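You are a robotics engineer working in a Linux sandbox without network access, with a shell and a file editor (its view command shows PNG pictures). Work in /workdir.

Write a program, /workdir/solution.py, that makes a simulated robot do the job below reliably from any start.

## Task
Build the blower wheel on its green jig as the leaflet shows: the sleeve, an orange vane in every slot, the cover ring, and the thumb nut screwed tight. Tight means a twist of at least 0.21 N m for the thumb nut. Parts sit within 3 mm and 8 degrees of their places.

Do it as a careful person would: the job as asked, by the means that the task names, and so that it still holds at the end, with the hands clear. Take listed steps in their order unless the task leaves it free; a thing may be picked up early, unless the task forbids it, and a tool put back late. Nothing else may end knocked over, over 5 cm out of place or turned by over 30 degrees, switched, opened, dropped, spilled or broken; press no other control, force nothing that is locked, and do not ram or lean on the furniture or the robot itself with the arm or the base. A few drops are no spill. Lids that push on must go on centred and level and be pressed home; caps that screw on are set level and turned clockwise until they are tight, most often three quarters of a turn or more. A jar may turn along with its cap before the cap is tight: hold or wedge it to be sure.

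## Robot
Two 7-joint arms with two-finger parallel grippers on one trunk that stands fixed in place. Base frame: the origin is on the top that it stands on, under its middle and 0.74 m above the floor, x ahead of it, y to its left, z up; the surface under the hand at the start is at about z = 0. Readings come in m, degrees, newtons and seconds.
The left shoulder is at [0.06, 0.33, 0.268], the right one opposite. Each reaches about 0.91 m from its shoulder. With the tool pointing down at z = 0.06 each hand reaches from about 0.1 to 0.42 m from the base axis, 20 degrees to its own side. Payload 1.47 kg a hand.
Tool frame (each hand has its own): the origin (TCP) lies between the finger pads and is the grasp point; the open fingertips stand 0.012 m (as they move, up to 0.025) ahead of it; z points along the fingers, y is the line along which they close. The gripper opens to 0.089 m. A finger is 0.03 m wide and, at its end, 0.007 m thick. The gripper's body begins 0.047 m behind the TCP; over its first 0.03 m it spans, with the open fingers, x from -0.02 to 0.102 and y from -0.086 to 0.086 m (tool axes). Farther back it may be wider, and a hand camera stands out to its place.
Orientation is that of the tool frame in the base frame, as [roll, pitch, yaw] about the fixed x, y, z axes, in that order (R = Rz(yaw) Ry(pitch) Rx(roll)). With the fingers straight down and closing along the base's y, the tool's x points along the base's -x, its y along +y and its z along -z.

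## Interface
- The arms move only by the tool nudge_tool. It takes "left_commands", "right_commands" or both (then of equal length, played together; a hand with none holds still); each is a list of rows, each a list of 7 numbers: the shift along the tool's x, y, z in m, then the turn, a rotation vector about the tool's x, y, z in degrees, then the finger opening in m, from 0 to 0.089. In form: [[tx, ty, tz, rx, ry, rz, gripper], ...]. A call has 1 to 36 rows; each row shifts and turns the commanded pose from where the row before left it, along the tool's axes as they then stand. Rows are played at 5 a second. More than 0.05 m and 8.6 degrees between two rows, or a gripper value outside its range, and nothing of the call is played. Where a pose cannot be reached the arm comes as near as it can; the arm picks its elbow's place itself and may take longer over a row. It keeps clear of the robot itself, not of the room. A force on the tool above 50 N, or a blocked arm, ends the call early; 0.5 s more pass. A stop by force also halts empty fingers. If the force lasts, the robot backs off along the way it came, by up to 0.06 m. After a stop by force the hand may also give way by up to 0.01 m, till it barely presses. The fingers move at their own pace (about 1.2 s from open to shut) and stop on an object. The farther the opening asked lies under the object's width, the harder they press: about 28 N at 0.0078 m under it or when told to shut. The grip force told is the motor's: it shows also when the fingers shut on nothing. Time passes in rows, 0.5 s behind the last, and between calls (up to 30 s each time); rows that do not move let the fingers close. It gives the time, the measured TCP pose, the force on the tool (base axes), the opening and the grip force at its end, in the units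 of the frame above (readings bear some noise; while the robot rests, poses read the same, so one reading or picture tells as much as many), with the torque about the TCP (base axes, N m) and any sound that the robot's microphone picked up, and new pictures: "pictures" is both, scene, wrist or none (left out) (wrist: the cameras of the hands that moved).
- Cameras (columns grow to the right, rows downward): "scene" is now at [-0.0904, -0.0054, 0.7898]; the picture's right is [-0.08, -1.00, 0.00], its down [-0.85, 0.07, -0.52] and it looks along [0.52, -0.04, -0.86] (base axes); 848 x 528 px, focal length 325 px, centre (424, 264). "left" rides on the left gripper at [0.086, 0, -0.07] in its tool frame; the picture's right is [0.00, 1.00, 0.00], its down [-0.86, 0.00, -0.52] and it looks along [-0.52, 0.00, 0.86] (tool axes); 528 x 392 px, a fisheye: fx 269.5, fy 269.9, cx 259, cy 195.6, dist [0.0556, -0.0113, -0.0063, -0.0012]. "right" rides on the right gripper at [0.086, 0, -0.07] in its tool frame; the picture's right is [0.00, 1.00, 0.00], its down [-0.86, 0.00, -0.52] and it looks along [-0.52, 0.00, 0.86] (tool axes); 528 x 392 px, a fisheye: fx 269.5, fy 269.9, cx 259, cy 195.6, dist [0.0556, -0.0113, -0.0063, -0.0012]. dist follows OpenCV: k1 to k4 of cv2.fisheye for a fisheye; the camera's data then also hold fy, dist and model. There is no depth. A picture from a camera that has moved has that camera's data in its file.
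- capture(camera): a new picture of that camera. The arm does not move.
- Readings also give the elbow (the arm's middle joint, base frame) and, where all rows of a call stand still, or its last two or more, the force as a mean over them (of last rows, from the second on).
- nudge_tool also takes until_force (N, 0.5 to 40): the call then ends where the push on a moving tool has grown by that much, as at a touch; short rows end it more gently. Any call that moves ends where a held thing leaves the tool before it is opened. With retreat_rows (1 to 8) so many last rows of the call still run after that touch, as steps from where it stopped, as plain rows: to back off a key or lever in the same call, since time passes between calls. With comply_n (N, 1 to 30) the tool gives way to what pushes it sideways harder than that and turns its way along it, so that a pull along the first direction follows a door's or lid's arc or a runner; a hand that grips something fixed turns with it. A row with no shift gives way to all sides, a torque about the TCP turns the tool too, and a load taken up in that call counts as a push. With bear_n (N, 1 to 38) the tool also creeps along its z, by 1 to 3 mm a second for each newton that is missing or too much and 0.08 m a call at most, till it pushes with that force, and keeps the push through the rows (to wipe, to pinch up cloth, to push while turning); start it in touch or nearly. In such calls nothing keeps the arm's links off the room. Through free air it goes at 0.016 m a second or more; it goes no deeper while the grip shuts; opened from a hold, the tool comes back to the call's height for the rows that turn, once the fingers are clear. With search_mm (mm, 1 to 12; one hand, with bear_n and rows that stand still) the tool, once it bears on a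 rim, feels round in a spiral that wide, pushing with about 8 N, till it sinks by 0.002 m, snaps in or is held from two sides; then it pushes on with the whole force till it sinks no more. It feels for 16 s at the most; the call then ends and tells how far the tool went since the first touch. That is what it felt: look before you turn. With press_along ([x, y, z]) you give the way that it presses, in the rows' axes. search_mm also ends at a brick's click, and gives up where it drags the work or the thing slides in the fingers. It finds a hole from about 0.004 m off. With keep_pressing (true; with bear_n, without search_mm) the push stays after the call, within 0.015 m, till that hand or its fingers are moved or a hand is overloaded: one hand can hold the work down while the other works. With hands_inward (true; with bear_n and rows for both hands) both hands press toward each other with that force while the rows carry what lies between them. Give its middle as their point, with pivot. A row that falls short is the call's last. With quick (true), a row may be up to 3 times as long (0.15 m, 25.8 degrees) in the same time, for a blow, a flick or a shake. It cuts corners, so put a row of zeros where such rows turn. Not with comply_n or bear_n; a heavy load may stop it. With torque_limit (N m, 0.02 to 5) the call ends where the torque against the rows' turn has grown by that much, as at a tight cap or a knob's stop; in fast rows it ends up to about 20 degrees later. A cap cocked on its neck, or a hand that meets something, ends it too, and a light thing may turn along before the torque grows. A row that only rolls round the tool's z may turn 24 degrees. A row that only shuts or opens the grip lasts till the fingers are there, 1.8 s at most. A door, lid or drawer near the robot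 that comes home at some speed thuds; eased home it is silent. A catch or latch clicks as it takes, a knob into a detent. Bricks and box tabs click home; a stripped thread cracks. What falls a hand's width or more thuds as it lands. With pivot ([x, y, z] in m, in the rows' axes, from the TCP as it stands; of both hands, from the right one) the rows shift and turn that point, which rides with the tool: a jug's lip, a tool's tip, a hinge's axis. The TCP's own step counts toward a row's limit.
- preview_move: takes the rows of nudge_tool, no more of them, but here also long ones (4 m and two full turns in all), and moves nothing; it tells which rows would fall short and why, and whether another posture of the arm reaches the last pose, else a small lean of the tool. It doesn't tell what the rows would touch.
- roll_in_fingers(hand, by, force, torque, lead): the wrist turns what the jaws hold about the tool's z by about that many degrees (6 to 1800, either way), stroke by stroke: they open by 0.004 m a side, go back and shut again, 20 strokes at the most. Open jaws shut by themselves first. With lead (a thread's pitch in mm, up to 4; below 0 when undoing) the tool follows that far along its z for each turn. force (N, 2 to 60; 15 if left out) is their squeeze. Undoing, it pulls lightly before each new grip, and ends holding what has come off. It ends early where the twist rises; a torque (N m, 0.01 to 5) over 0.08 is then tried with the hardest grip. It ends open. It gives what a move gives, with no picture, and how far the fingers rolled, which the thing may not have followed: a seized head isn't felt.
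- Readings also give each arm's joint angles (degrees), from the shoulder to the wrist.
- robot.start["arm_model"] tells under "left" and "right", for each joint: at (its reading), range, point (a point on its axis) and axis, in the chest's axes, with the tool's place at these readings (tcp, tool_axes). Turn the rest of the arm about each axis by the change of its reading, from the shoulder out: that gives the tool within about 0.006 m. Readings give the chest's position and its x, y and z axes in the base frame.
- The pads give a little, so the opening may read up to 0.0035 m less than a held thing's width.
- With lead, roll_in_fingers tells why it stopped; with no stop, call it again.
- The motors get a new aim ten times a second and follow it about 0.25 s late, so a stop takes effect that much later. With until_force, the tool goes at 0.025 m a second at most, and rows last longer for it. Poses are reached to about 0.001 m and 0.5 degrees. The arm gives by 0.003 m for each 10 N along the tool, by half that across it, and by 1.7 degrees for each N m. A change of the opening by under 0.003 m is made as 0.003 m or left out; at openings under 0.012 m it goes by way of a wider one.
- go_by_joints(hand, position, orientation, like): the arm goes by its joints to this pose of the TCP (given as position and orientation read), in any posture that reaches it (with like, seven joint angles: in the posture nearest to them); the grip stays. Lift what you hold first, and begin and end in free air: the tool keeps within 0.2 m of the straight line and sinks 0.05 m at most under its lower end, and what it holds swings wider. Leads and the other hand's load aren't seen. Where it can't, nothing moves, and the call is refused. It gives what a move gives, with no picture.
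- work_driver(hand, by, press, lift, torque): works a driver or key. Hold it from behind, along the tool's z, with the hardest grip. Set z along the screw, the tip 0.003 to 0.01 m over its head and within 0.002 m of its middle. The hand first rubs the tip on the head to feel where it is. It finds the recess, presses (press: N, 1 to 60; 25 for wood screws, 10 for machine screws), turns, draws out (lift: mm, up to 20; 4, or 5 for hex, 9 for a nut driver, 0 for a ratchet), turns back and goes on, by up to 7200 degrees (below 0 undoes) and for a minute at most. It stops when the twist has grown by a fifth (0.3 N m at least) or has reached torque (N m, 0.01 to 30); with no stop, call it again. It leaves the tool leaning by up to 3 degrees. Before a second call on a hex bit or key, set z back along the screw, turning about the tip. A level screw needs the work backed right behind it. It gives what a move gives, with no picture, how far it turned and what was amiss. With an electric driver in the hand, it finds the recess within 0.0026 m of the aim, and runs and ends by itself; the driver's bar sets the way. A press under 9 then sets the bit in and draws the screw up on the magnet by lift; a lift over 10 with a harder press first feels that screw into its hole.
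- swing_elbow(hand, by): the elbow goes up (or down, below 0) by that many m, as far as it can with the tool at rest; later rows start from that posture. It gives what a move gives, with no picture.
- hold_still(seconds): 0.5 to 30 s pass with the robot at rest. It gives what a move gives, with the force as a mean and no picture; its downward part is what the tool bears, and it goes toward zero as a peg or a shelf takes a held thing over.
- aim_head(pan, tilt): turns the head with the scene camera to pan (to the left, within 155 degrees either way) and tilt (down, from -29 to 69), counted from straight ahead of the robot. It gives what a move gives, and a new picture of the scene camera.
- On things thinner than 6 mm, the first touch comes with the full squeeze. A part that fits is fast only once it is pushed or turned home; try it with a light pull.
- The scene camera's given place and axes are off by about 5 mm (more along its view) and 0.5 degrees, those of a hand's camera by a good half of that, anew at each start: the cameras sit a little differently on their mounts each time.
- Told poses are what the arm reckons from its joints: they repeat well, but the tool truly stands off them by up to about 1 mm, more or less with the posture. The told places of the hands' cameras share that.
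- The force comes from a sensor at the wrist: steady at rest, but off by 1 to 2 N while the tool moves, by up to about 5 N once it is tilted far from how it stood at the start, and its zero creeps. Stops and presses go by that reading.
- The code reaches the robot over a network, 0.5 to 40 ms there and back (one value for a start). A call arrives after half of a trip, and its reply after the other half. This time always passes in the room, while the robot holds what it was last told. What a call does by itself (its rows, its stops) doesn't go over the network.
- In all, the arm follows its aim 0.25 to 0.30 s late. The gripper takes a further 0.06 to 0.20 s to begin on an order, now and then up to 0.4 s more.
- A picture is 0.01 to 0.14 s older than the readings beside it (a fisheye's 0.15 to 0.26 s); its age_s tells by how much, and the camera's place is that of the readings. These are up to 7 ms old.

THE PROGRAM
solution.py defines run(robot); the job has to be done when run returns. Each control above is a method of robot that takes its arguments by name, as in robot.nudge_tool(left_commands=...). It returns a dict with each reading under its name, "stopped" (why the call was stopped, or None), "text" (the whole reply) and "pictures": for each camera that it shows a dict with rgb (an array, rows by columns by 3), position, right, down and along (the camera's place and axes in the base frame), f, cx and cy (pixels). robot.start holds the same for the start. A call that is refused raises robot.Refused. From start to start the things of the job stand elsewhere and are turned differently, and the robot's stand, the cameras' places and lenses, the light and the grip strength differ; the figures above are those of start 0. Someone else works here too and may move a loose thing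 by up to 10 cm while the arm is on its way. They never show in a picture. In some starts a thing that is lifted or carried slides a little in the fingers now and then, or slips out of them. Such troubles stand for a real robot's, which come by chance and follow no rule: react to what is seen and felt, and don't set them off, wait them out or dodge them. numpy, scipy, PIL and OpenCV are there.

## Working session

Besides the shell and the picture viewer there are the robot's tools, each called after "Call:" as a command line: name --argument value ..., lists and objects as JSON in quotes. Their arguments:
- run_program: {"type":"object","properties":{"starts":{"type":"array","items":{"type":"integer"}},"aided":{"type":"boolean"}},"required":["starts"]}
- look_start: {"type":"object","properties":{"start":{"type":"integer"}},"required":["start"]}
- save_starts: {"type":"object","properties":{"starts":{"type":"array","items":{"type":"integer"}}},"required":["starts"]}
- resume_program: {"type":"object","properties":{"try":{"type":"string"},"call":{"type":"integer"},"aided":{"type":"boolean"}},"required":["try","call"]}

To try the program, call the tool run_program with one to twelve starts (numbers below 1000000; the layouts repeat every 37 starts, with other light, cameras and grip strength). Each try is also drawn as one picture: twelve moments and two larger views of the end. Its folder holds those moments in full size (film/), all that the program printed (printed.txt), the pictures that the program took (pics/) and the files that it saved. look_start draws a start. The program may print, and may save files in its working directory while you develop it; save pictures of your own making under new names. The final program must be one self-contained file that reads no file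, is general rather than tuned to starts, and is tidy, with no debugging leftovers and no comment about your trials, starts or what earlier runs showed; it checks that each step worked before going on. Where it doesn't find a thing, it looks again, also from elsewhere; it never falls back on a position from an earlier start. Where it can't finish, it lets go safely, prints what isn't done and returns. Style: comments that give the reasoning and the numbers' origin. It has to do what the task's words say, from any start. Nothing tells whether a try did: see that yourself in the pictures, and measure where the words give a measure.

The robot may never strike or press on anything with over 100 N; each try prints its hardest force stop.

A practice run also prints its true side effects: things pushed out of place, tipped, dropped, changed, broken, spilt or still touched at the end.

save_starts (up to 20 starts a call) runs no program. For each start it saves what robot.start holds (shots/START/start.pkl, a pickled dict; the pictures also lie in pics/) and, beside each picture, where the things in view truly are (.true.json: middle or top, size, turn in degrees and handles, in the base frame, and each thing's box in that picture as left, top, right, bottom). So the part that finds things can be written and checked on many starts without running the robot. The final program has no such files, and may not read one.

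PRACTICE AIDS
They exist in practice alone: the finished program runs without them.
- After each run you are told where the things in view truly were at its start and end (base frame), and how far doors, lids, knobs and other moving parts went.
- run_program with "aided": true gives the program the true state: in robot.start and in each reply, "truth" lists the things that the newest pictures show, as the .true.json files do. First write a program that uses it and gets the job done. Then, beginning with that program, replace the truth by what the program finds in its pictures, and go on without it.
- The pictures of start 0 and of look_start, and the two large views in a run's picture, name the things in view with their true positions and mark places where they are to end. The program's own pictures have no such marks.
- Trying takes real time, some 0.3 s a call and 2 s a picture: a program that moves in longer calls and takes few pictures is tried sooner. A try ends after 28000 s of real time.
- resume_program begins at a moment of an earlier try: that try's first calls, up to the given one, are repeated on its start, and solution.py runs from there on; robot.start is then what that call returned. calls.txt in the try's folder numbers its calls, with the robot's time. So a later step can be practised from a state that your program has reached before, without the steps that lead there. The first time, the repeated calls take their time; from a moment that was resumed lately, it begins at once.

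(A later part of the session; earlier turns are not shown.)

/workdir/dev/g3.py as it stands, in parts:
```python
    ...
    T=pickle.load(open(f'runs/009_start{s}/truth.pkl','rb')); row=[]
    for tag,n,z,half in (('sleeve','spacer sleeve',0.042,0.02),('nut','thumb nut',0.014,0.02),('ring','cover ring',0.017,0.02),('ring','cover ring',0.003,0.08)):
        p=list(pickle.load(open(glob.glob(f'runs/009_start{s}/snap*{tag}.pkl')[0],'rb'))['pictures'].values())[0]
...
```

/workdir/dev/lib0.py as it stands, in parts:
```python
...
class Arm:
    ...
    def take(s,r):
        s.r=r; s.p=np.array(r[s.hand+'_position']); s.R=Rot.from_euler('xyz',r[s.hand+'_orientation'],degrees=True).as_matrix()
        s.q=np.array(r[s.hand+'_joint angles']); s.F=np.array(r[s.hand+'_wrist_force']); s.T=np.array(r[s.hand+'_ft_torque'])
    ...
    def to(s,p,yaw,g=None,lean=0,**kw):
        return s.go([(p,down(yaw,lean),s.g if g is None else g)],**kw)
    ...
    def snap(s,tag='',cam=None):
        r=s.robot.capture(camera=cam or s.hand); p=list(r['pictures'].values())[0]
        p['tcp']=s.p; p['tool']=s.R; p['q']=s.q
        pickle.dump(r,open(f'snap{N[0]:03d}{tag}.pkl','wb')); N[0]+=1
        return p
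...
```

View /tmp/a.png

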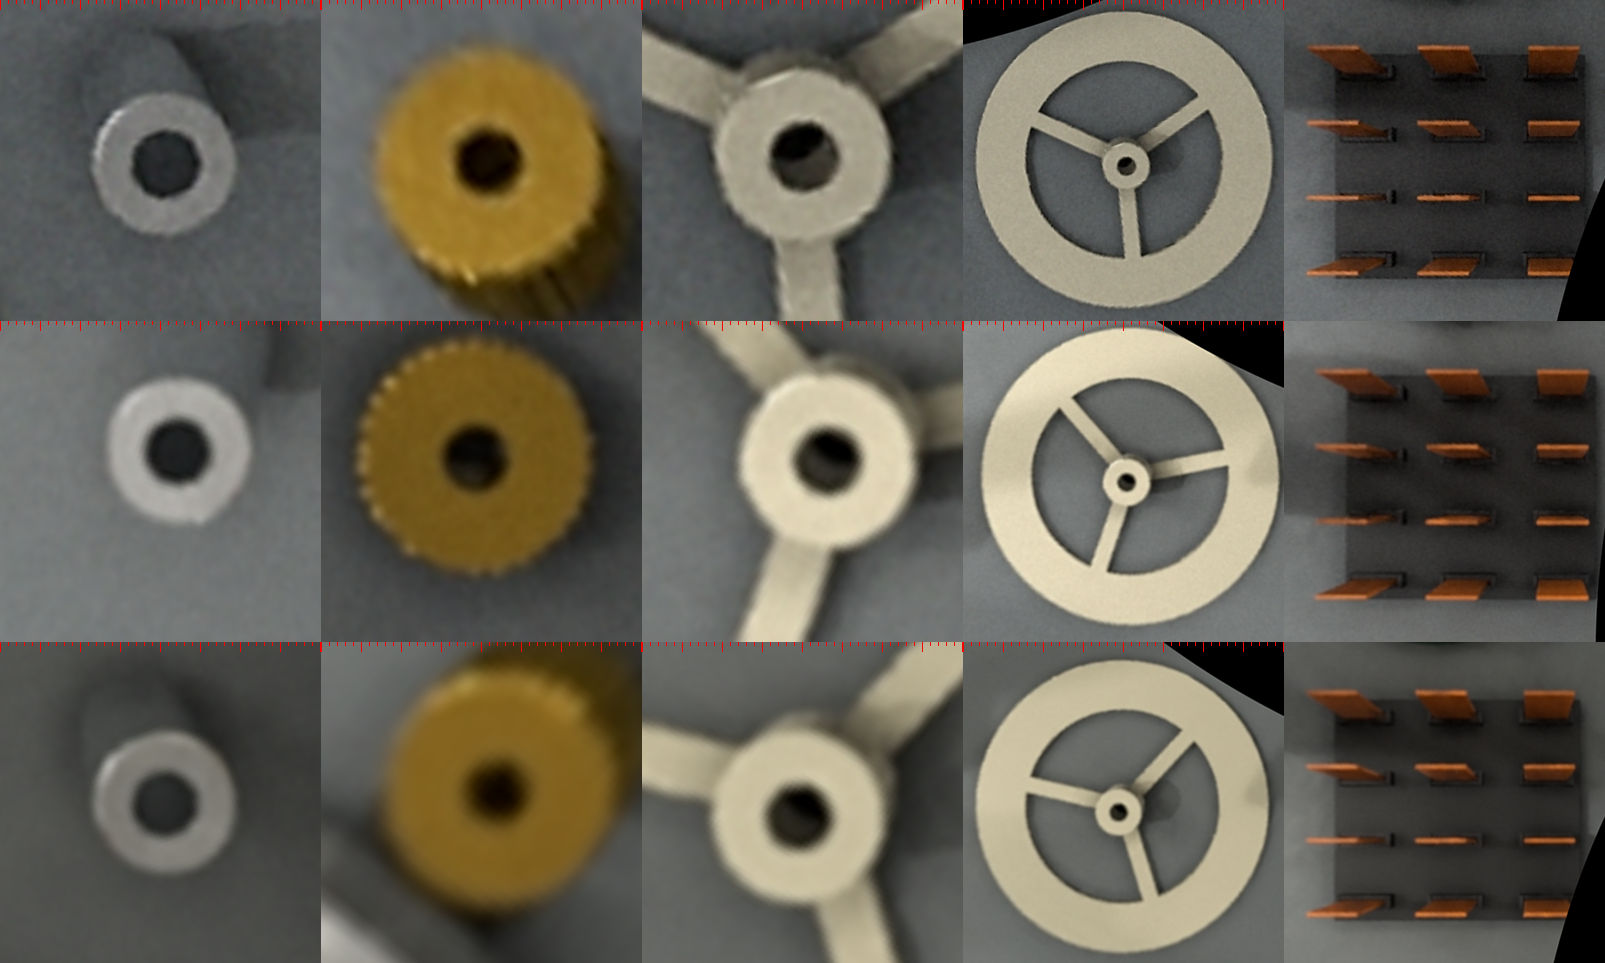

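```bash
cd /workdir; cat > dev/p1_vision.py <<'E'
"""Build the blower wheel on its jig: sleeve, twelve vanes, cover ring, thumb nut.

The right arm does the work and its hand camera does the measuring. The camera's mount is
first calibrated on the wheel's disc. Every part is looked at just before it is gripped,
looked at again in the fingers, and lowered by feel; its seat is checked by depth and by eye.
Lengths are in m, angles in degrees, places in the base frame (the table is z = 0).
"""
from dataclasses import dataclass

import cv2
import numpy as np
from scipy.optimize import least_squares, minimize
from scipy.spatial.transform import Rotation
import pickle, time  # dev
np.set_printoptions(suppress=True, linewidth=200, precision=4)  # dev
LOG = open('log.txt', 'w', buffering=1)  # dev
def log(*a): print(*a, file=LOG)  # dev
def mm(v): return np.round(np.asarray(v, float) * 1000, 2)  # dev

# The kit's sizes, measured in hand camera pictures and by touch.
DISC_RADIUS, DISC_TOP = 0.075, 0.025
SPINDLE_TOP = 0.097
SLOTS, SLOT_RADIUS, SLOT_SLANT = 12, 0.058, 35.0  # slant: against the disc's radius
POCKET_TOP = 0.032  # each slot is a raised pocket with a 1.2 mm chamfer all round
VANE_WIDTH, VANE_THICK, VANE_HEIGHT = 0.026, 0.002, 0.042
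RACK_FLOOR, RACK_TOP = 0.006, 0.014
LEAFLET_WIDTH, LEAFLET_HEIGHT, LEAFLET_RUN, LEAFLET_DEPTH = 0.42, 0.265, 0.134, 0.193


@dataclass(frozen=True)
class Part:
    """A part with a bore that goes onto the spindle."""
    name: str
    radius: float  # of the round top that the fingers take
    height: float
    seat: float  # height of its foot in the finished wheel
    hold: float  # how far the fingertips reach down past its top


SLEEVE = Part("sleeve", 0.009, 0.042, DISC_TOP, 0.020)
RING = Part("cover ring", 0.011, 0.017, DISC_TOP + 0.042, 0.012)
NUT = Part("thumb nut", 0.0145, 0.014, DISC_TOP + 0.042 + 0.017, 0.011)
BORE = 0.0043  # radius; the spindle's is 0.004
RING_INNER, RING_OUTER, RING_PLATE = 0.050, 0.075, 0.003

# The part of the table where the kit can lie: x from, x to, y from, y to.
BENCH = (-0.02, 0.58, -0.62, 0.28)
UP = np.array([0.0, 0.0, 1.0])


def heading(angle):
    """Level unit vectors at these angles from the base's x."""
    a = np.radians(angle)
    return np.stack([np.cos(a), np.sin(a), np.zeros_like(a)], -1)


def bearing(v):
    return float(np.degrees(np.arctan2(v[1], v[0])))


def wrap(angle, period=360.0):
    return (angle + period / 2) % period - period / 2


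def at_height(p, z):
    return np.array([p[0], p[1], z], float)


def apart(a, b):
    return float(np.hypot(a[0] - b[0], a[1] - b[1]))


# ------------------------------------------------------------------ seeing

class View:
    """One picture with its camera's geometry and the colour maps made from it."""

    def __init__(self, picture, mount=None):
        self.told_origin = np.array(picture["position"], float)
        axes = np.column_stack([picture["right"], picture["down"], picture["along"]])
        self.told_axes = Rotation.from_matrix(axes).as_matrix()
        self.focal = np.array([picture["f"], picture.get("fy", picture["f"])])
        self.centre = np.array([picture["cx"], picture["cy"]])
        self.dist = picture["dist"] if picture.get("model") == "fisheye" else None
        self.set_mount(np.zeros(6) if mount is None else mount)

        # Most of any picture is grey (table, walls, robot), which tells the colour cast.
        rgb = np.asarray(picture["rgb"], np.float32)
        flat = rgb[::4, ::4].reshape(-1, 3)
        grey = flat[(np.ptp(flat, axis=1) < 0.25 * flat[:, 1]) & (flat[:, 1] > 50)]
        if len(grey):
            rgb = rgb / np.median(grey / grey[:, 1:2], axis=0)
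        r, g, b = np.moveaxis(rgb, -1, 0)
        self.light = (r + g) / 2  # the parts are warm, the table is bluish
        self.warmth = r - b
        # Typical colours: vane (140, 65, 25), nut (160, 120, 30), jig (45, 100, 60).
        self.orange = np.float32((r - g > 0.34 * r) & (r - b > 0.58 * r) & (g - b > 0.1 * r) & (r > 35))
        self.yellow = np.float32((r - g < 0.36 * r) & (g - b > 0.32 * r) & (r > g) & (r > 40))
        self.green = np.float32((g - r > 0.25 * g) & (g - b > 0.2 * g) & (g > 25))

    def set_mount(self, mount):
        """Correct the told pose by a shift and a rotation vector in the camera's own axes."""
        self.origin = self.told_origin + self.told_axes @ mount[:3]
        self.axes = self.told_axes @ Rotation.from_rotvec(mount[3:]).as_matrix()

    def _stretch(self, angle):
        return np.polyval([*self.dist[::-1], 1.0], angle ** 2)

    def pixels(self, points):
        q = (np.asarray(points, float) - self.origin) @ self.axes
        if self.dist is None:
            return q[..., :2] / np.maximum(q[..., 2:], 1e-6) * self.focal + self.centre
        off = np.hypot(q[..., 0], q[..., 1]) + 1e-12
        angle = np.minimum(np.arctan2(off, q[..., 2]), 1.35)  # the lens model ends there
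        return q[..., :2] * (angle * self._stretch(angle) / off)[..., None] * self.focal + self.centre

    def rays(self, pixels):
        m = (np.asarray(pixels, float) - self.centre) / self.focal
        if self.dist is None:
            return np.concatenate([m, np.ones_like(m[..., :1])], -1) @ self.axes.T
        off = np.hypot(m[..., 0], m[..., 1]) + 1e-12
        angle = off
        for _ in range(10):
            angle = off / self._stretch(angle)
        q = np.concatenate([m * (np.sin(angle) / off)[..., None], np.cos(angle)[..., None]], -1)
        return q @ self.axes.T

    def on_plane(self, pixels, point, normal=UP):
        rays = self.rays(pixels)
        return self.origin + rays * (((point - self.origin) @ normal) / (rays @ normal))[..., None]

    def sample(self, image, points, outside=0.0):
        """Values of one of the colour maps where these points show."""
        uv = self.pixels(points).astype(np.float32)
        grid = uv.reshape(-1, uv.shape[-2], 2)
        values = cv2.remap(image, grid[..., 0], grid[..., 1], cv2.INTER_LINEAR, borderValue=outside)
        return values.reshape(uv.shape[:-1])


def level_grid(area, z, step):
    x, y = np.meshgrid(np.arange(area[0], area[1], step), np.arange(area[2], area[3], step), indexing="ij")
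    return np.stack([x, y, np.full_like(x, z)], -1)


def square(p, half):
    return p[0] - half, p[0] + half, p[1] - half, p[1] + half


def shifted(image, step, radius, count=12):
    """Copies of a top view, each read this far off in one of several directions."""
    size = image.shape[::-1]
    return np.array([cv2.warpAffine(image, np.float32([[1, 0, -dy], [0, 1, -dx]]), size)
                     for dx, dy, _ in heading(np.arange(count) * 360 / count) * radius / step])


def peaks(score, grid, least, spacing, most=6):
    score, found = score.copy(), []
    while len(found) < most and score.max() > least:
        i = np.unravel_index(score.argmax(), score.shape)
        found.append((float(score[i]), grid[i]))
        score[np.linalg.norm(grid - grid[i], axis=-1) < spacing] = -np.inf
    return found


def spot_jig(view):
    """The jig's middle to about a centimetre: a green collar round something that is not."""
    step = 0.003
    grid = level_grid(BENCH, 0.012, step)
    green = view.sample(view.green, grid)
    collar = shifted(cv2.dilate(green, np.ones((3, 3))), step, 0.079, 36).mean(0)
    score = collar - shifted(green, step, 0.05).mean(0)
    found = peaks(cv2.GaussianBlur(score, (0, 0), 1), grid, 0.3, 0.1, 1)
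    return found[0][1] if found else None


def spot_part(view, part, area=BENCH):
    """Places where the part may stand, best first: rings brighter than their inside and outside."""
    if part is RING:
        z, step, radii, least = RING_PLATE, 0.003, (0.040, 0.062, 0.084), 0.25
    elif part is NUT:
        z, step, radii, least = part.height, 0.0015, (0.0, 0.0095, 0.024), 0.4
    else:
        z, step, radii, least = part.height, 0.001, (0.001, 0.0066, 0.0125), 0.06
    grid = level_grid(area, z, step)
    light = np.log(view.sample(view.light, grid, 255.0) + 15)
    image = view.sample(view.yellow, grid) if part is NUT else light
    inner, band, outer = (shifted(image, step, r) for r in radii)
    if part is NUT:
        # A nut printed on the leaflet has paper round it, which is brighter than the nut.
        paper = np.median(shifted(light, step, radii[2]) - shifted(light, step, radii[1]), axis=0) > 0.35
        score = cv2.GaussianBlur(band.mean(0) - outer.mean(0), (0, 0), 1) - paper
    else:
        # Spokes, glints and neighbours may spoil a few directions, the ring's more than the sleeve's.
        score = np.sort(np.minimum(band - inner, band - outer), axis=0)[4 if part is RING else 1]
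    return [(s, at_height(p, part.height)) for s, p in peaks(score, grid, least, 2 * radii[1])]


def edge_offsets(profiles, offsets, blur=2.5):
    """Where each row of values falls most steeply, and by how much it falls there."""
    smooth = cv2.GaussianBlur(np.float32(profiles), (0, 1), blur)
    fall = -np.gradient(smooth, axis=1)
    best = np.clip(np.nan_to_num(fall[:, 2:-2]).argmax(1) + 2, 2, len(offsets) - 3)
    rows = np.arange(len(fall))
    a, b, c = (fall[rows, best + k] for k in (-1, 0, 1))
    fine = np.clip(0.5 * (a - c) / np.minimum(a - 2 * b + c, -1e-6), -1, 1)
    return offsets[best] + fine * (offsets[1] - offsets[0]), b * blur * 2.5


def circle_edge(view, image, centre, radius, reach, sign=1, axes=np.eye(3), count=60):
    """Points on a circle's edge where the image falls (sign 1) or rises (-1) outward."""
    spokes = heading(np.arange(count) * 360 / count) @ axes.T
    offsets = np.linspace(-reach, reach, 41)
    profiles = view.sample(image, centre + spokes[:, None] * (radius + offsets)[:, None], np.nan)
    found, fall = edge_offsets(sign * profiles, offsets)
    good = np.isfinite(profiles).all(1) & (fall > 0.3 * np.percentile(np.nan_to_num(fall), 75)) & (fall > 2)
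    return (centre + spokes * (radius + found)[:, None])[good]


def fit_circles(view, centre, circles, axes=np.eye(3)):
    """Fit circles (image, height over centre, radius, sign) that share one axis.

    Returns the middle and, for each circle, the share of it that lies where it should.
    """
    centre, shares = np.array(centre, float), []
    for reach, slack in ((0.0035, 0.0008), (0.002, 0.0003), (0.0015, 0.0002)):
        edges = [(circle_edge(view, image, centre + axes[:, 2] * dz, radius, reach, sign, axes) - centre) @ axes
                 for image, dz, radius, sign in circles]
        if sum(map(len, edges)) < 20:
            return centre, [0.0] * len(circles)

        def misses(shift):
            return [np.linalg.norm(e[:, :2] - shift, axis=1) - c[2] for e, c in zip(edges, circles)]

        shift = least_squares(lambda s: np.concatenate(misses(s)) / slack, [0.0, 0.0],
                              loss="cauchy", x_scale=0.001).x
        shares = [float((abs(m) < 0.0006).sum() / 60) for m in misses(shift)]
        centre = centre + axes[:, :2] @ shift
    return centre, shares


def measure_top(view, part, guess, axes=np.eye(3)):
    """The middle of the part's top face near the guess, and how well it fits (0 to 1)."""
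    outline = view.warmth if part is NUT else view.light
    centre, shares = fit_circles(view, guess, [(view.light, 0, BORE, -1), (outline, 0, part.radius, 1)], axes)
    return centre, min(shares)


def spoke_angle(view, centre):
    """Direction of one of the ring's three spokes; centre is the middle of its plate."""
    angles = np.arange(0.0, 360.0)
    points = centre + heading(angles)[:, None] * np.linspace(0.028, 0.045, 8)[:, None]
    light = view.sample(view.light, points).mean(1)
    folded = np.median(light.reshape(3, 120), axis=0)
    return bearing((np.maximum(folded - np.percentile(folded, 80), 0) @ heading(3 * angles[:120]))) / 3


def slot_pose(centre, turn, k):
    """Middle of slot k's floor and the direction of its length."""
    angle = turn + 360 / SLOTS * k
    return at_height(centre, DISC_TOP) + SLOT_RADIUS * heading(angle), angle + SLOT_SLANT


def slot_profiles(view, centre, turn, k, along, across):
    middle, direction = slot_pose(centre, turn, k)
    # The dark mouth of a slot lies under its chamfer.
    points = (at_height(middle, POCKET_TOP - 0.001) + heading(direction) * along[:, None, None]
              + heading(direction + 90) * across[:, None])
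    return points, view.sample(view.light, points, np.nan)


def disc_turn(view, centre):
    """How the ring of slots is turned, to about half a degree: where it lies darkest."""
    turns = np.arange(-15, 15, 0.5)
    along, across = np.linspace(-0.011, 0.011, 8), np.array([-0.0023, 0.0, 0.0023])
    darkness = [np.nanmean([slot_profiles(view, centre, t, k, along, across)[1] @ [1, -2, 1] for k in range(SLOTS)])
                for t in turns]
    return float(turns[np.argmax(darkness)])


def slot_marks(view, centre, turn, slots):
    """(slot, pixel) pairs on the dark middle lines of those slots that show well."""
    marks = []
    across = np.linspace(-0.004, 0.004, 81)
    kernel = np.where(abs(across) < 0.0012, -1.0, 0.0) + np.where(abs(abs(across) - 0.0018) < 0.0006, 1.0, 0.0)
    for k in slots:
        middle, direction = slot_pose(centre, turn, k)
        sight = view.origin - middle
        if abs(sight @ heading(direction + 90)) > 0.5 * sight[2]:
            continue  # seen too much from the side, where a lit wall shifts the dark line
        for half in (-0.0065, 0.0065):
            points, light = slot_profiles(view, centre, turn, k, half + np.linspace(-0.004, 0.004, 9), across)
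            profile = light.mean(0)
            if not np.isfinite(profile).all():
                continue
            response = np.convolve(profile - profile.mean(), kernel, "same")[25:56]
            i = int(response.argmax())
            if 0 < i < 30 and profile[25 + i] < 0.75 * np.percentile(profile, 80):
                marks.append((k, view.pixels(points[4, 25 + i])))
    return marks


def fit_disc(views, centre, turn, mount, slots=range(SLOTS), calibrate=False):
    """Fit the disc's rim and slots in these views; with calibrate, the camera's mount too.

    Returns the middle, the turn, the mount and the share of rim points that fit.
    """
    x = np.r_[centre[:2], np.radians(turn), mount]
    free = np.arange(9 if calibrate else 3)
    prior = np.r_[x[:3], np.zeros(6)]
    # The mount is said to be off by some 3 mm and 0.3 degrees; a known disc stays within 1 mm.
    spread = np.r_[(0.02, 0.02, 0.1) if calibrate else (0.001, 0.001, 0.01), [0.004] * 3, [0.006] * 3]
    share = 0.0
    for reach in (0.012, 0.005, 0.002, 0.002) if calibrate else (0.003, 0.002):
        seen = []
        for view in views:
            view.set_mount(x[3:])
            rim = circle_edge(view, view.light, at_height(x, DISC_TOP), DISC_RADIUS, reach, count=120)
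            marks = slot_marks(view, x[:2], np.degrees(x[2]), slots) if reach < 0.003 else []
            seen.append((view, view.pixels(rim), marks))

        def misses(values):
            x[free] = values
            rims, lines = [], [np.zeros(0)]
            for view, rim, marks in seen:
                view.set_mount(x[3:])
                rims.append(np.linalg.norm(view.on_plane(rim, DISC_TOP * UP)[:, :2] - x[:2], axis=1) - DISC_RADIUS)
                if marks:
                    angles = np.degrees(x[2]) + 360 / SLOTS * np.array([k for k, _ in marks])
                    points = view.on_plane(np.array([uv for _, uv in marks]), (POCKET_TOP - 0.001) * UP)
                    off = points - at_height(x, 0) - SLOT_RADIUS * heading(angles)
                    lines.append((off * heading(angles + SLOT_SLANT + 90)).sum(1))
            return np.concatenate(rims), np.concatenate(lines)

        slack = reach / 10
        fit = least_squares(lambda v: np.r_[np.concatenate(misses(v)) / slack, ((x - prior) / spread)[free]],
                            x[free].copy(), loss="cauchy", x_scale=0.001)
        share = float((abs(misses(fit.x)[0]) < 0.0005).sum() / (120 * len(views)))
        if calibrate and reach == 0.005:
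            x[2] = prior[2] = np.radians(disc_turn(views[0], x[:2]))
    return at_height(x, DISC_TOP), float(np.degrees(x[2])), x[3:], share


def spot_vanes(view, area=BENCH):
    """Vanes upright in the rack, as (middle of the foot, direction): orange at every height."""
    step = 0.001
    heights = np.linspace(RACK_TOP + 0.003, RACK_FLOOR + VANE_HEIGHT - 0.002, 6)
    grid = level_grid(area, 0.0, step)
    solid = np.min([view.sample(view.orange, grid + z * UP) for z in heights], axis=0) > 0.5
    count, labels = cv2.connectedComponents(cv2.dilate(np.uint8(solid), np.ones((3, 3))))
    vanes = []
    for label in range(1, count):
        points = grid[(labels == label) & solid][:, :2]
        if not 25 < len(points) < 330:
            continue
        spreads, directions = np.linalg.eigh(np.cov(points.T))
        length, thickness = np.sqrt(12 * np.maximum(spreads[::-1], 0))
        if 0.019 < length < 0.034 and thickness < 0.012:
            vanes.append((at_height(points.mean(0), RACK_FLOOR), wrap(bearing(directions[:, 1]), 180)))
    return vanes


def measure_vane(view, foot, direction):
    """Refine an upright vane that is seen at a slant; None if no vane stands there."""
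    offsets = np.linspace(-0.004, 0.004, 41)
    along = np.linspace(-0.010, 0.010, 11)
    heights = np.linspace(0.018, VANE_HEIGHT - 0.003, 10)
    for _ in range(4):
        # Its top edge stands out on the side away from the camera...
        side = -np.sign((view.origin - foot) @ heading(direction + 90))
        u, n = heading(direction), heading(direction + 90) * side
        top = foot + VANE_HEIGHT * UP + n * VANE_THICK / 2
        found, fall = edge_offsets(view.sample(view.warmth, top + along[:, None, None] * u + offsets[:, None] * n), offsets)
        slope, shift = np.polyfit(along, found, 1)
        foot, direction = foot + n * shift, direction + side * np.degrees(np.arctan(slope))
        # ...and its two upright edges give its place along its width.
        ends = []
        for end in (u, -u):
            points = foot + heights[:, None, None] * UP + (VANE_WIDTH / 2 + 2 * offsets)[:, None] * end
            ends.append(np.median(edge_offsets(view.sample(view.warmth, points), 2 * offsets)[0]))
        foot = foot + u * (ends[0] - ends[1]) / 2
    face = foot + heights[:, None, None] * UP + along[:, None] * heading(direction)
    if view.sample(view.orange, face).mean() < 0.6 or not -0.002 < sum(ends) < 0.008:
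        return None
    return foot, direction


def fit_leaflet(views, jig):
    """Middle of the leaflet's front foot and the direction it leans to, or None.

    It is a bright sheet behind the jig, so its outline is laid where inside outshines outside.
    """
    half = LEAFLET_WIDTH / 2
    t = np.linspace(0.02, 0.98, 30)
    # Points along the foot and the lower part of both sides: across, share of the way up.
    border = np.r_[np.c_[(2 * t - 1) * half, 0 * t], np.c_[0 * t + half, t / 2], np.c_[0 * t - half, t / 2]]
    inward = np.repeat([[0, 1 / 0.3], [-1, 0], [1, 0]], len(t), axis=0)
    logs = [np.log(view.light + 15) for view in views]

    def contrast(poses, margin):
        poses = np.atleast_2d(poses)
        rise = heading(poses[:, 2]) * LEAFLET_RUN + LEAFLET_HEIGHT * UP
        total = 0.0
        for view, image in zip(views, logs):
            inside, outside = (view.sample(image, (poses * [1, 1, 0])[:, None] + b[:, 1:] * rise[:, None]
                                           + b[:, :1] * heading(poses[:, 2] + 90)[:, None], np.nan)
                               for b in (border + inward * margin, border - inward * margin))
            total = total + np.clip(np.nan_to_num(inside - outside), -0.6, 0.6).mean(1)
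        return total

    poses = np.array([(x, y, a) for x in np.arange(jig[0] + 0.10, jig[0] + 0.33, 0.01)
                      for y in np.arange(jig[1] - 0.2, jig[1] + 0.2, 0.0125) for a in range(-20, 21, 4)])
    best = poses[contrast(poses, 0.012).argmax()]
    fit = minimize(lambda p: -(contrast(p, 0.003) + contrast(p, 0.008))[0] / 2, best, method="Nelder-Mead",
                   options={"initial_simplex": best + np.r_[[[0, 0, 0]], np.diag([0.006, 0.008, 2])], "maxfev": 120})
    log('leaflet', fit.x, -fit.fun)  # dev
    return (at_height(fit.x, 0.0), float(fit.x[2])) if -fit.fun > 0.25 else None
E
cat > dev/t1.py <<'E'
import sys,glob,json,os; sys.path.insert(0,'dev'); os.chdir('/tmp'); sys.path.insert(0,'/workdir/dev')
from p1_vision import *
os.chdir('/workdir')
def pics(s,tag): return [list(pickle.load(open(f,'rb'))['pictures'].values())[0] for f in sorted(glob.glob(f'runs/009_start{s}/snap[0-9][0-9][0-9]{tag}.pkl'))]
for s in (1,3,4,5,8,9):
    T={}
    for c in ('scene','left','right'):
        for t in json.load(open(f'shots/{s}/pics/000_{c}.true.json'))['things']: T.setdefault(t['name'],{})[tuple(t['centre'])]=t
    print('== start',s)
    mount=np.zeros(6); t0=time.time()
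    sc=View(pics(s,'scene')[0]); jig=spot_jig(sc); print('jig',jig,[spot_jig(View(p)) for p in pics(s,'s')])
    if pics(s,'d'):
        c,turn,mount,share=fit_disc([View(p) for p in pics(s,'d')],jig,0,mount,calibrate=True); print('disc',mm(c),turn,mm(mount[:3]),np.degrees(mount[3:]),share,time.time()-t0)
        for p in pics(s,'d'):
            r=fit_disc([View(p)],c,turn,mount); print('   ',mm(r[0]-c),round(r[1],2),round(r[3],2),end='')
        print()
    V=[View(p,mount) for p in pics(s,'s')]
    t0=time.time(); lf=fit_leaflet([sc]+V,jig); tl=list(T.get('leaflet',{0:None}).values())[0]
    if tl: print('leaflet',lf,np.array(tl['centre'])-0.0965*heading(tl['yaw']+90),tl['yaw']+90,time.time()-t0)
    for part,n in ((SLEEVE,'spacer sleeve'),(RING,'cover ring'),(NUT,'thumb nut')):
        tr=list(T[n])[0]; t0=time.time()
        print(n,[[(round(a,2),round(apart(p,tr)*1000)) for a,p in spot_part(v,part)] for v in [sc]+V],round(time.time()-t0,1))
        for p in pics(s,n.split()[1]):
            v=View(p,mount); f=spot_part(v,part,square(tr,0.12)); c,q=measure_top(v,part,f[0][1]); print('    close',[round(a,2) for a,_ in f],mm(c-tr)[:2],q, (spoke_angle(v,at_height(c,0.003)),wrap(T[n][tr]['yaw']+90,120)) if part is RING else '')
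    tv=np.array(list(T['orange vane']))
    for v in V+[View(p,mount) for p in pics(s,'v')]:
        f=spot_vanes(v); e=[]
        for p,d in f:
            m=measure_vane(v,p,d)
            if m: e.append([*mm(m[0]-tv[np.linalg.norm(tv-m[0],axis=1).argmin()])[:2],m[1]])
        print('vanes',len(f),len(e),np.median(e,0).round(1) if e else '',np.std(e,0).round(1) if e else '',end=' | ')
    print()
E
python3 dev/t1.py
```

```text
== start 1
jig [ 0.268 -0.224  0.012] [array([ 0.283, -0.23 ,  0.012]), array([ 0.283, -0.227,  0.012]), array([ 0.28 , -0.215,  0.012])]
disc [ 274.88 -224.75   25.  ] 0.16634586967623616 [-0.81  0.4  -2.32] [-0.057   0.1207 -0.4082] 0.8125 0.39452600479125977
    [ 0.15 -0.05  0.  ] 0.24 0.92    [-0.28 -0.1   0.  ] 0.19 0.87    [0.02 0.11 0.  ] 0.1 0.9    [ 0.   -0.05  0.  ] 0.4 0.68
leaflet (array([ 0.4749, -0.2407,  0.    ]), -2.802097913826962) [ 0.4746 -0.2409  0.133 ] -3.0 0.5462501049041748
spacer sleeve [[(0.55, 13), (0.4, 396), (0.28, 169)], [(0.37, 128), (0.31, 1), (0.07, 272), (0.07, 368)], [(0.6, 142), (0.55, 0), (0.09, 355), (0.09, 372), (0.07, 343)], [(0.48, 1), (0.31, 159), (0.07, 387)]] 0.6
    close [0.34] [-0.15 -0.66] 1.0 
cover ring [[(0.56, 15)], [(0.53, 9)], [(0.55, 7)], [(0.55, 2)]] 0.1
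    close [0.55] [-0.61  0.21] 0.8333333333333334 (36.14063774853519, 36.0)
thumb nut [[(0.6, 487), (0.51, 400)], [(0.51, 500), (0.49, 8)], [(0.98, 5), (0.43, 383)], [(0.85, 16), (0.55, 456)]] 0.4
    close [1.0] [0.23 0.68] 0.8833333333333333 
vanes 3 3 [-0.3  0.8  0.1] [1.3 0.4 0.3] | vanes 8 8 [ 1.  -0.2  0.6] [0.4 0.3 0.8] | vanes 0 0   | vanes 11 10 [-0.7  0.7  0.2] [1.  0.3 0.3] | 
== start 3
jig [ 0.232 -0.179  0.012] [array([ 0.238, -0.182,  0.012]), array([ 0.235, -0.173,  0.012]), array([ 0.235, -0.167,  0.012])]
leaflet (array([ 0.4157, -0.0828,  0.    ]), 4.869425419669929) [ 0.4149 -0.0824  0.133 ] 5.0 0.4865405559539795
spacer sleeve [[(0.46, 2), (0.43, 199)], [(0.41, 192)], [(0.63, 205), (0.46, 3)], [(0.48, 219), (0.08, 111), (0.07, 409), (0.07, 312)]] 0.5
cover ring [[(0.56, 4)], [(0.53, 11)], [(0.52, 7)], [(0.5, 4)]] 0.1
thumb nut [[(0.99, 3), (0.88, 209), (0.69, 139), (0.65, 261)], [(0.98, 6)], [(1.0, 3), (0.58, 134), (0.48, 92)], [(1.0, 3), (0.52, 161), (0.45, 85)]] 0.4
vanes 3 3 [ 0.2  2.3 -1.1] [1.3 0.2 0.2] | vanes 12 12 [0.1 2.  0.2] [42.8 44.7 21.3] | vanes 0 0   | 
== start 4
jig [ 0.28  -0.182  0.012] [array([ 0.289, -0.182,  0.012]), array([ 0.286, -0.176,  0.012]), array([ 0.289, -0.17 ,  0.012])]
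disc [ 275.16 -175.02   25.  ] -1.3653338682497904 [ 1.63  3.19 -0.1 ] [-0.2283 -0.9331  0.7948] 0.7354166666666667 0.7274007797241211
    [0.   0.13 0.  ] -1.35 0.93    [ 0.16 -0.2   0.  ] -1.44 0.89    [-0.64  0.04  0.  ] -1.43 0.6    [ 0.   -0.01  0.  ] -1.22 0.7
leaflet (array([ 0.413 , -0.0853,  0.    ]), 4.867408802953526) [ 0.4089 -0.0824  0.133 ] 5.0 0.5349431037902832
spacer sleeve [[(0.51, 4), (0.37, 194), (0.26, 583), (0.06, 379)], [(0.39, 202), (0.35, 10)], [(0.49, 207), (0.41, 7), (0.08, 409), (0.07, 265)], [(0.38, 219), (0.07, 382)]] 0.7
    close [0.36] [0.18 0.17] 1.0 
cover ring [[(0.56, 4)], [(0.49, 8)], [(0.53, 9)], [(0.52, 4)]] 0.1
    close [0.53] [-8.74  4.57] 0.1 (1.0081467868769678, 11.0)
thumb nut [[(0.99, 5), (0.63, 312), (0.61, 99), (0.56, 289)], [(0.97, 4)], [(1.0, 4), (0.54, 345), (0.47, 354)], [(0.54, 237), (0.43, 307)]] 0.4
    close [1.0] [-0.01 -0.8 ] 0.9833333333333333 
vanes 4 3 [ 0.6  1.5 -1.2] [1.2 0.7 0.7] | vanes 13 12 [-4.4  1.9 -0.8] [0.8 1.2 0.9] | vanes 0 0   | vanes 11 10 [-0.6 -0.5 -1.2] [1.5 1.  0.3] | 
== start 5
jig [ 0.235 -0.119  0.012] [array([ 0.235, -0.125,  0.012]), array([ 0.235, -0.122,  0.012]), array([ 0.235, -0.119,  0.012])]
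leaflet (array([ 0.422 , -0.1199,  0.    ]), 0.05248982580099224) [ 0.4225 -0.125   0.133 ] 0.0 0.5505409240722656
spacer sleeve [[(0.42, 9), (0.33, 348), (0.06, 479)], [], [(0.5, 347), (0.32, 5), (0.08, 400), (0.08, 306)], [(0.49, 359), (0.09, 312), (0.07, 448)]] 0.6
cover ring [[(0.56, 11)], [], [(0.53, 10)], [(0.52, 4)]] 0.1
thumb nut [[(0.99, 8), (0.55, 173)], [(1.0, 3)], [(1.0, 4), (0.48, 140)], [(1.0, 7), (0.56, 163), (0.5, 119)]] 0.4
vanes 4 4 [-1.2  4.8 -1.1] [1.  0.3 0.8] | vanes 10 7 [-0.6  4.4  0.3] [0.8 0.5 0.7] | vanes 1 1 [0.3 5.6 4.3] [0. 0. 0.] | 
== start 8
jig [ 0.28  -0.23   0.012] [array([ 0.283, -0.233,  0.012]), array([ 0.28 , -0.227,  0.012]), array([ 0.28 , -0.215,  0.012])]
disc [ 273.99 -225.43   25.  ] -0.43042317130301716 [-0.94  0.91 -5.1 ] [ 0.0615 -0.1401  0.2859] 0.8520833333333333 0.41121649742126465
    [-0.06  0.1   0.  ] -0.35 0.91    [ 0.23 -0.09  0.  ] -0.46 0.93    [-0.09 -0.04  0.  ] -0.51 0.93    [0.   0.06 0.  ] -0.23 0.68
spacer sleeve [[(0.58, 2), (0.36, 479), (0.27, 284), (0.16, 505)], [(0.57, 1), (0.39, 244), (0.17, 282)], [(0.62, 1), (0.46, 259), (0.11, 284)], [(0.55, 274), (0.48, 3), (0.07, 487)]] 0.7
    close [0.44, 0.06] [-0.64  0.08] 1.0 
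cover ring [[(0.58, 4)], [(0.56, 7)], [(0.55, 6)], [(0.54, 4)]] 0.1
    close [0.56] [-1.01 -0.58] 0.9833333333333333 (46.857656144521876, 47.0)
thumb nut [[(1.0, 3), (0.64, 449), (0.44, 456)], [(1.0, 6), (0.51, 416)], [], [(0.99, 3), (0.53, 410)]] 0.4
    close [1.0] [-1.16  0.45] 0.35 
vanes 4 4 [-3.8 -0.1 -0.4] [1.1 0.6 0.6] | vanes 8 8 [-3.  -0.1  0.2] [0.3 0.5 1.4] | vanes 0 0   | vanes 10 10 [-1.1 -0.  -0.3] [1.2 0.4 0.5] | 
== start 9
jig [ 0.232 -0.179  0.012] [array([ 0.235, -0.185,  0.012]), array([ 0.232, -0.176,  0.012]), array([ 0.235, -0.17 ,  0.012])]
leaflet (array([ 0.4254, -0.1731,  0.    ]), 0.7838943524282765) [ 0.4265 -0.1697  0.133 ] 1.0 0.5632715225219727
spacer sleeve [[(0.52, 5), (0.39, 700), (0.32, 469), (0.08, 394)], [(0.69, 2), (0.22, 437)], [(0.44, 3), (0.38, 455), (0.12, 679)], [(0.56, 470), (0.14, 323), (0.14, 693), (0.1, 727)]] 0.7
cover ring [[(0.55, 9)], [], [(0.52, 2)], [(0.52, 1)]] 0.1
thumb nut [[(0.99, 4), (0.54, 413), (0.41, 404)], [(0.41, 396)], [(0.51, 376), (0.45, 12)], [(0.93, 4), (0.55, 402), (0.5, 365)]] 0.5
vanes 2 2 [-2.1 -0.6 -0.5] [0.1 0.1 0.6] | vanes 13 12 [-1.8 -1.8  1. ] [44.9 18.5 22.1] | vanes 0 0   | 
```

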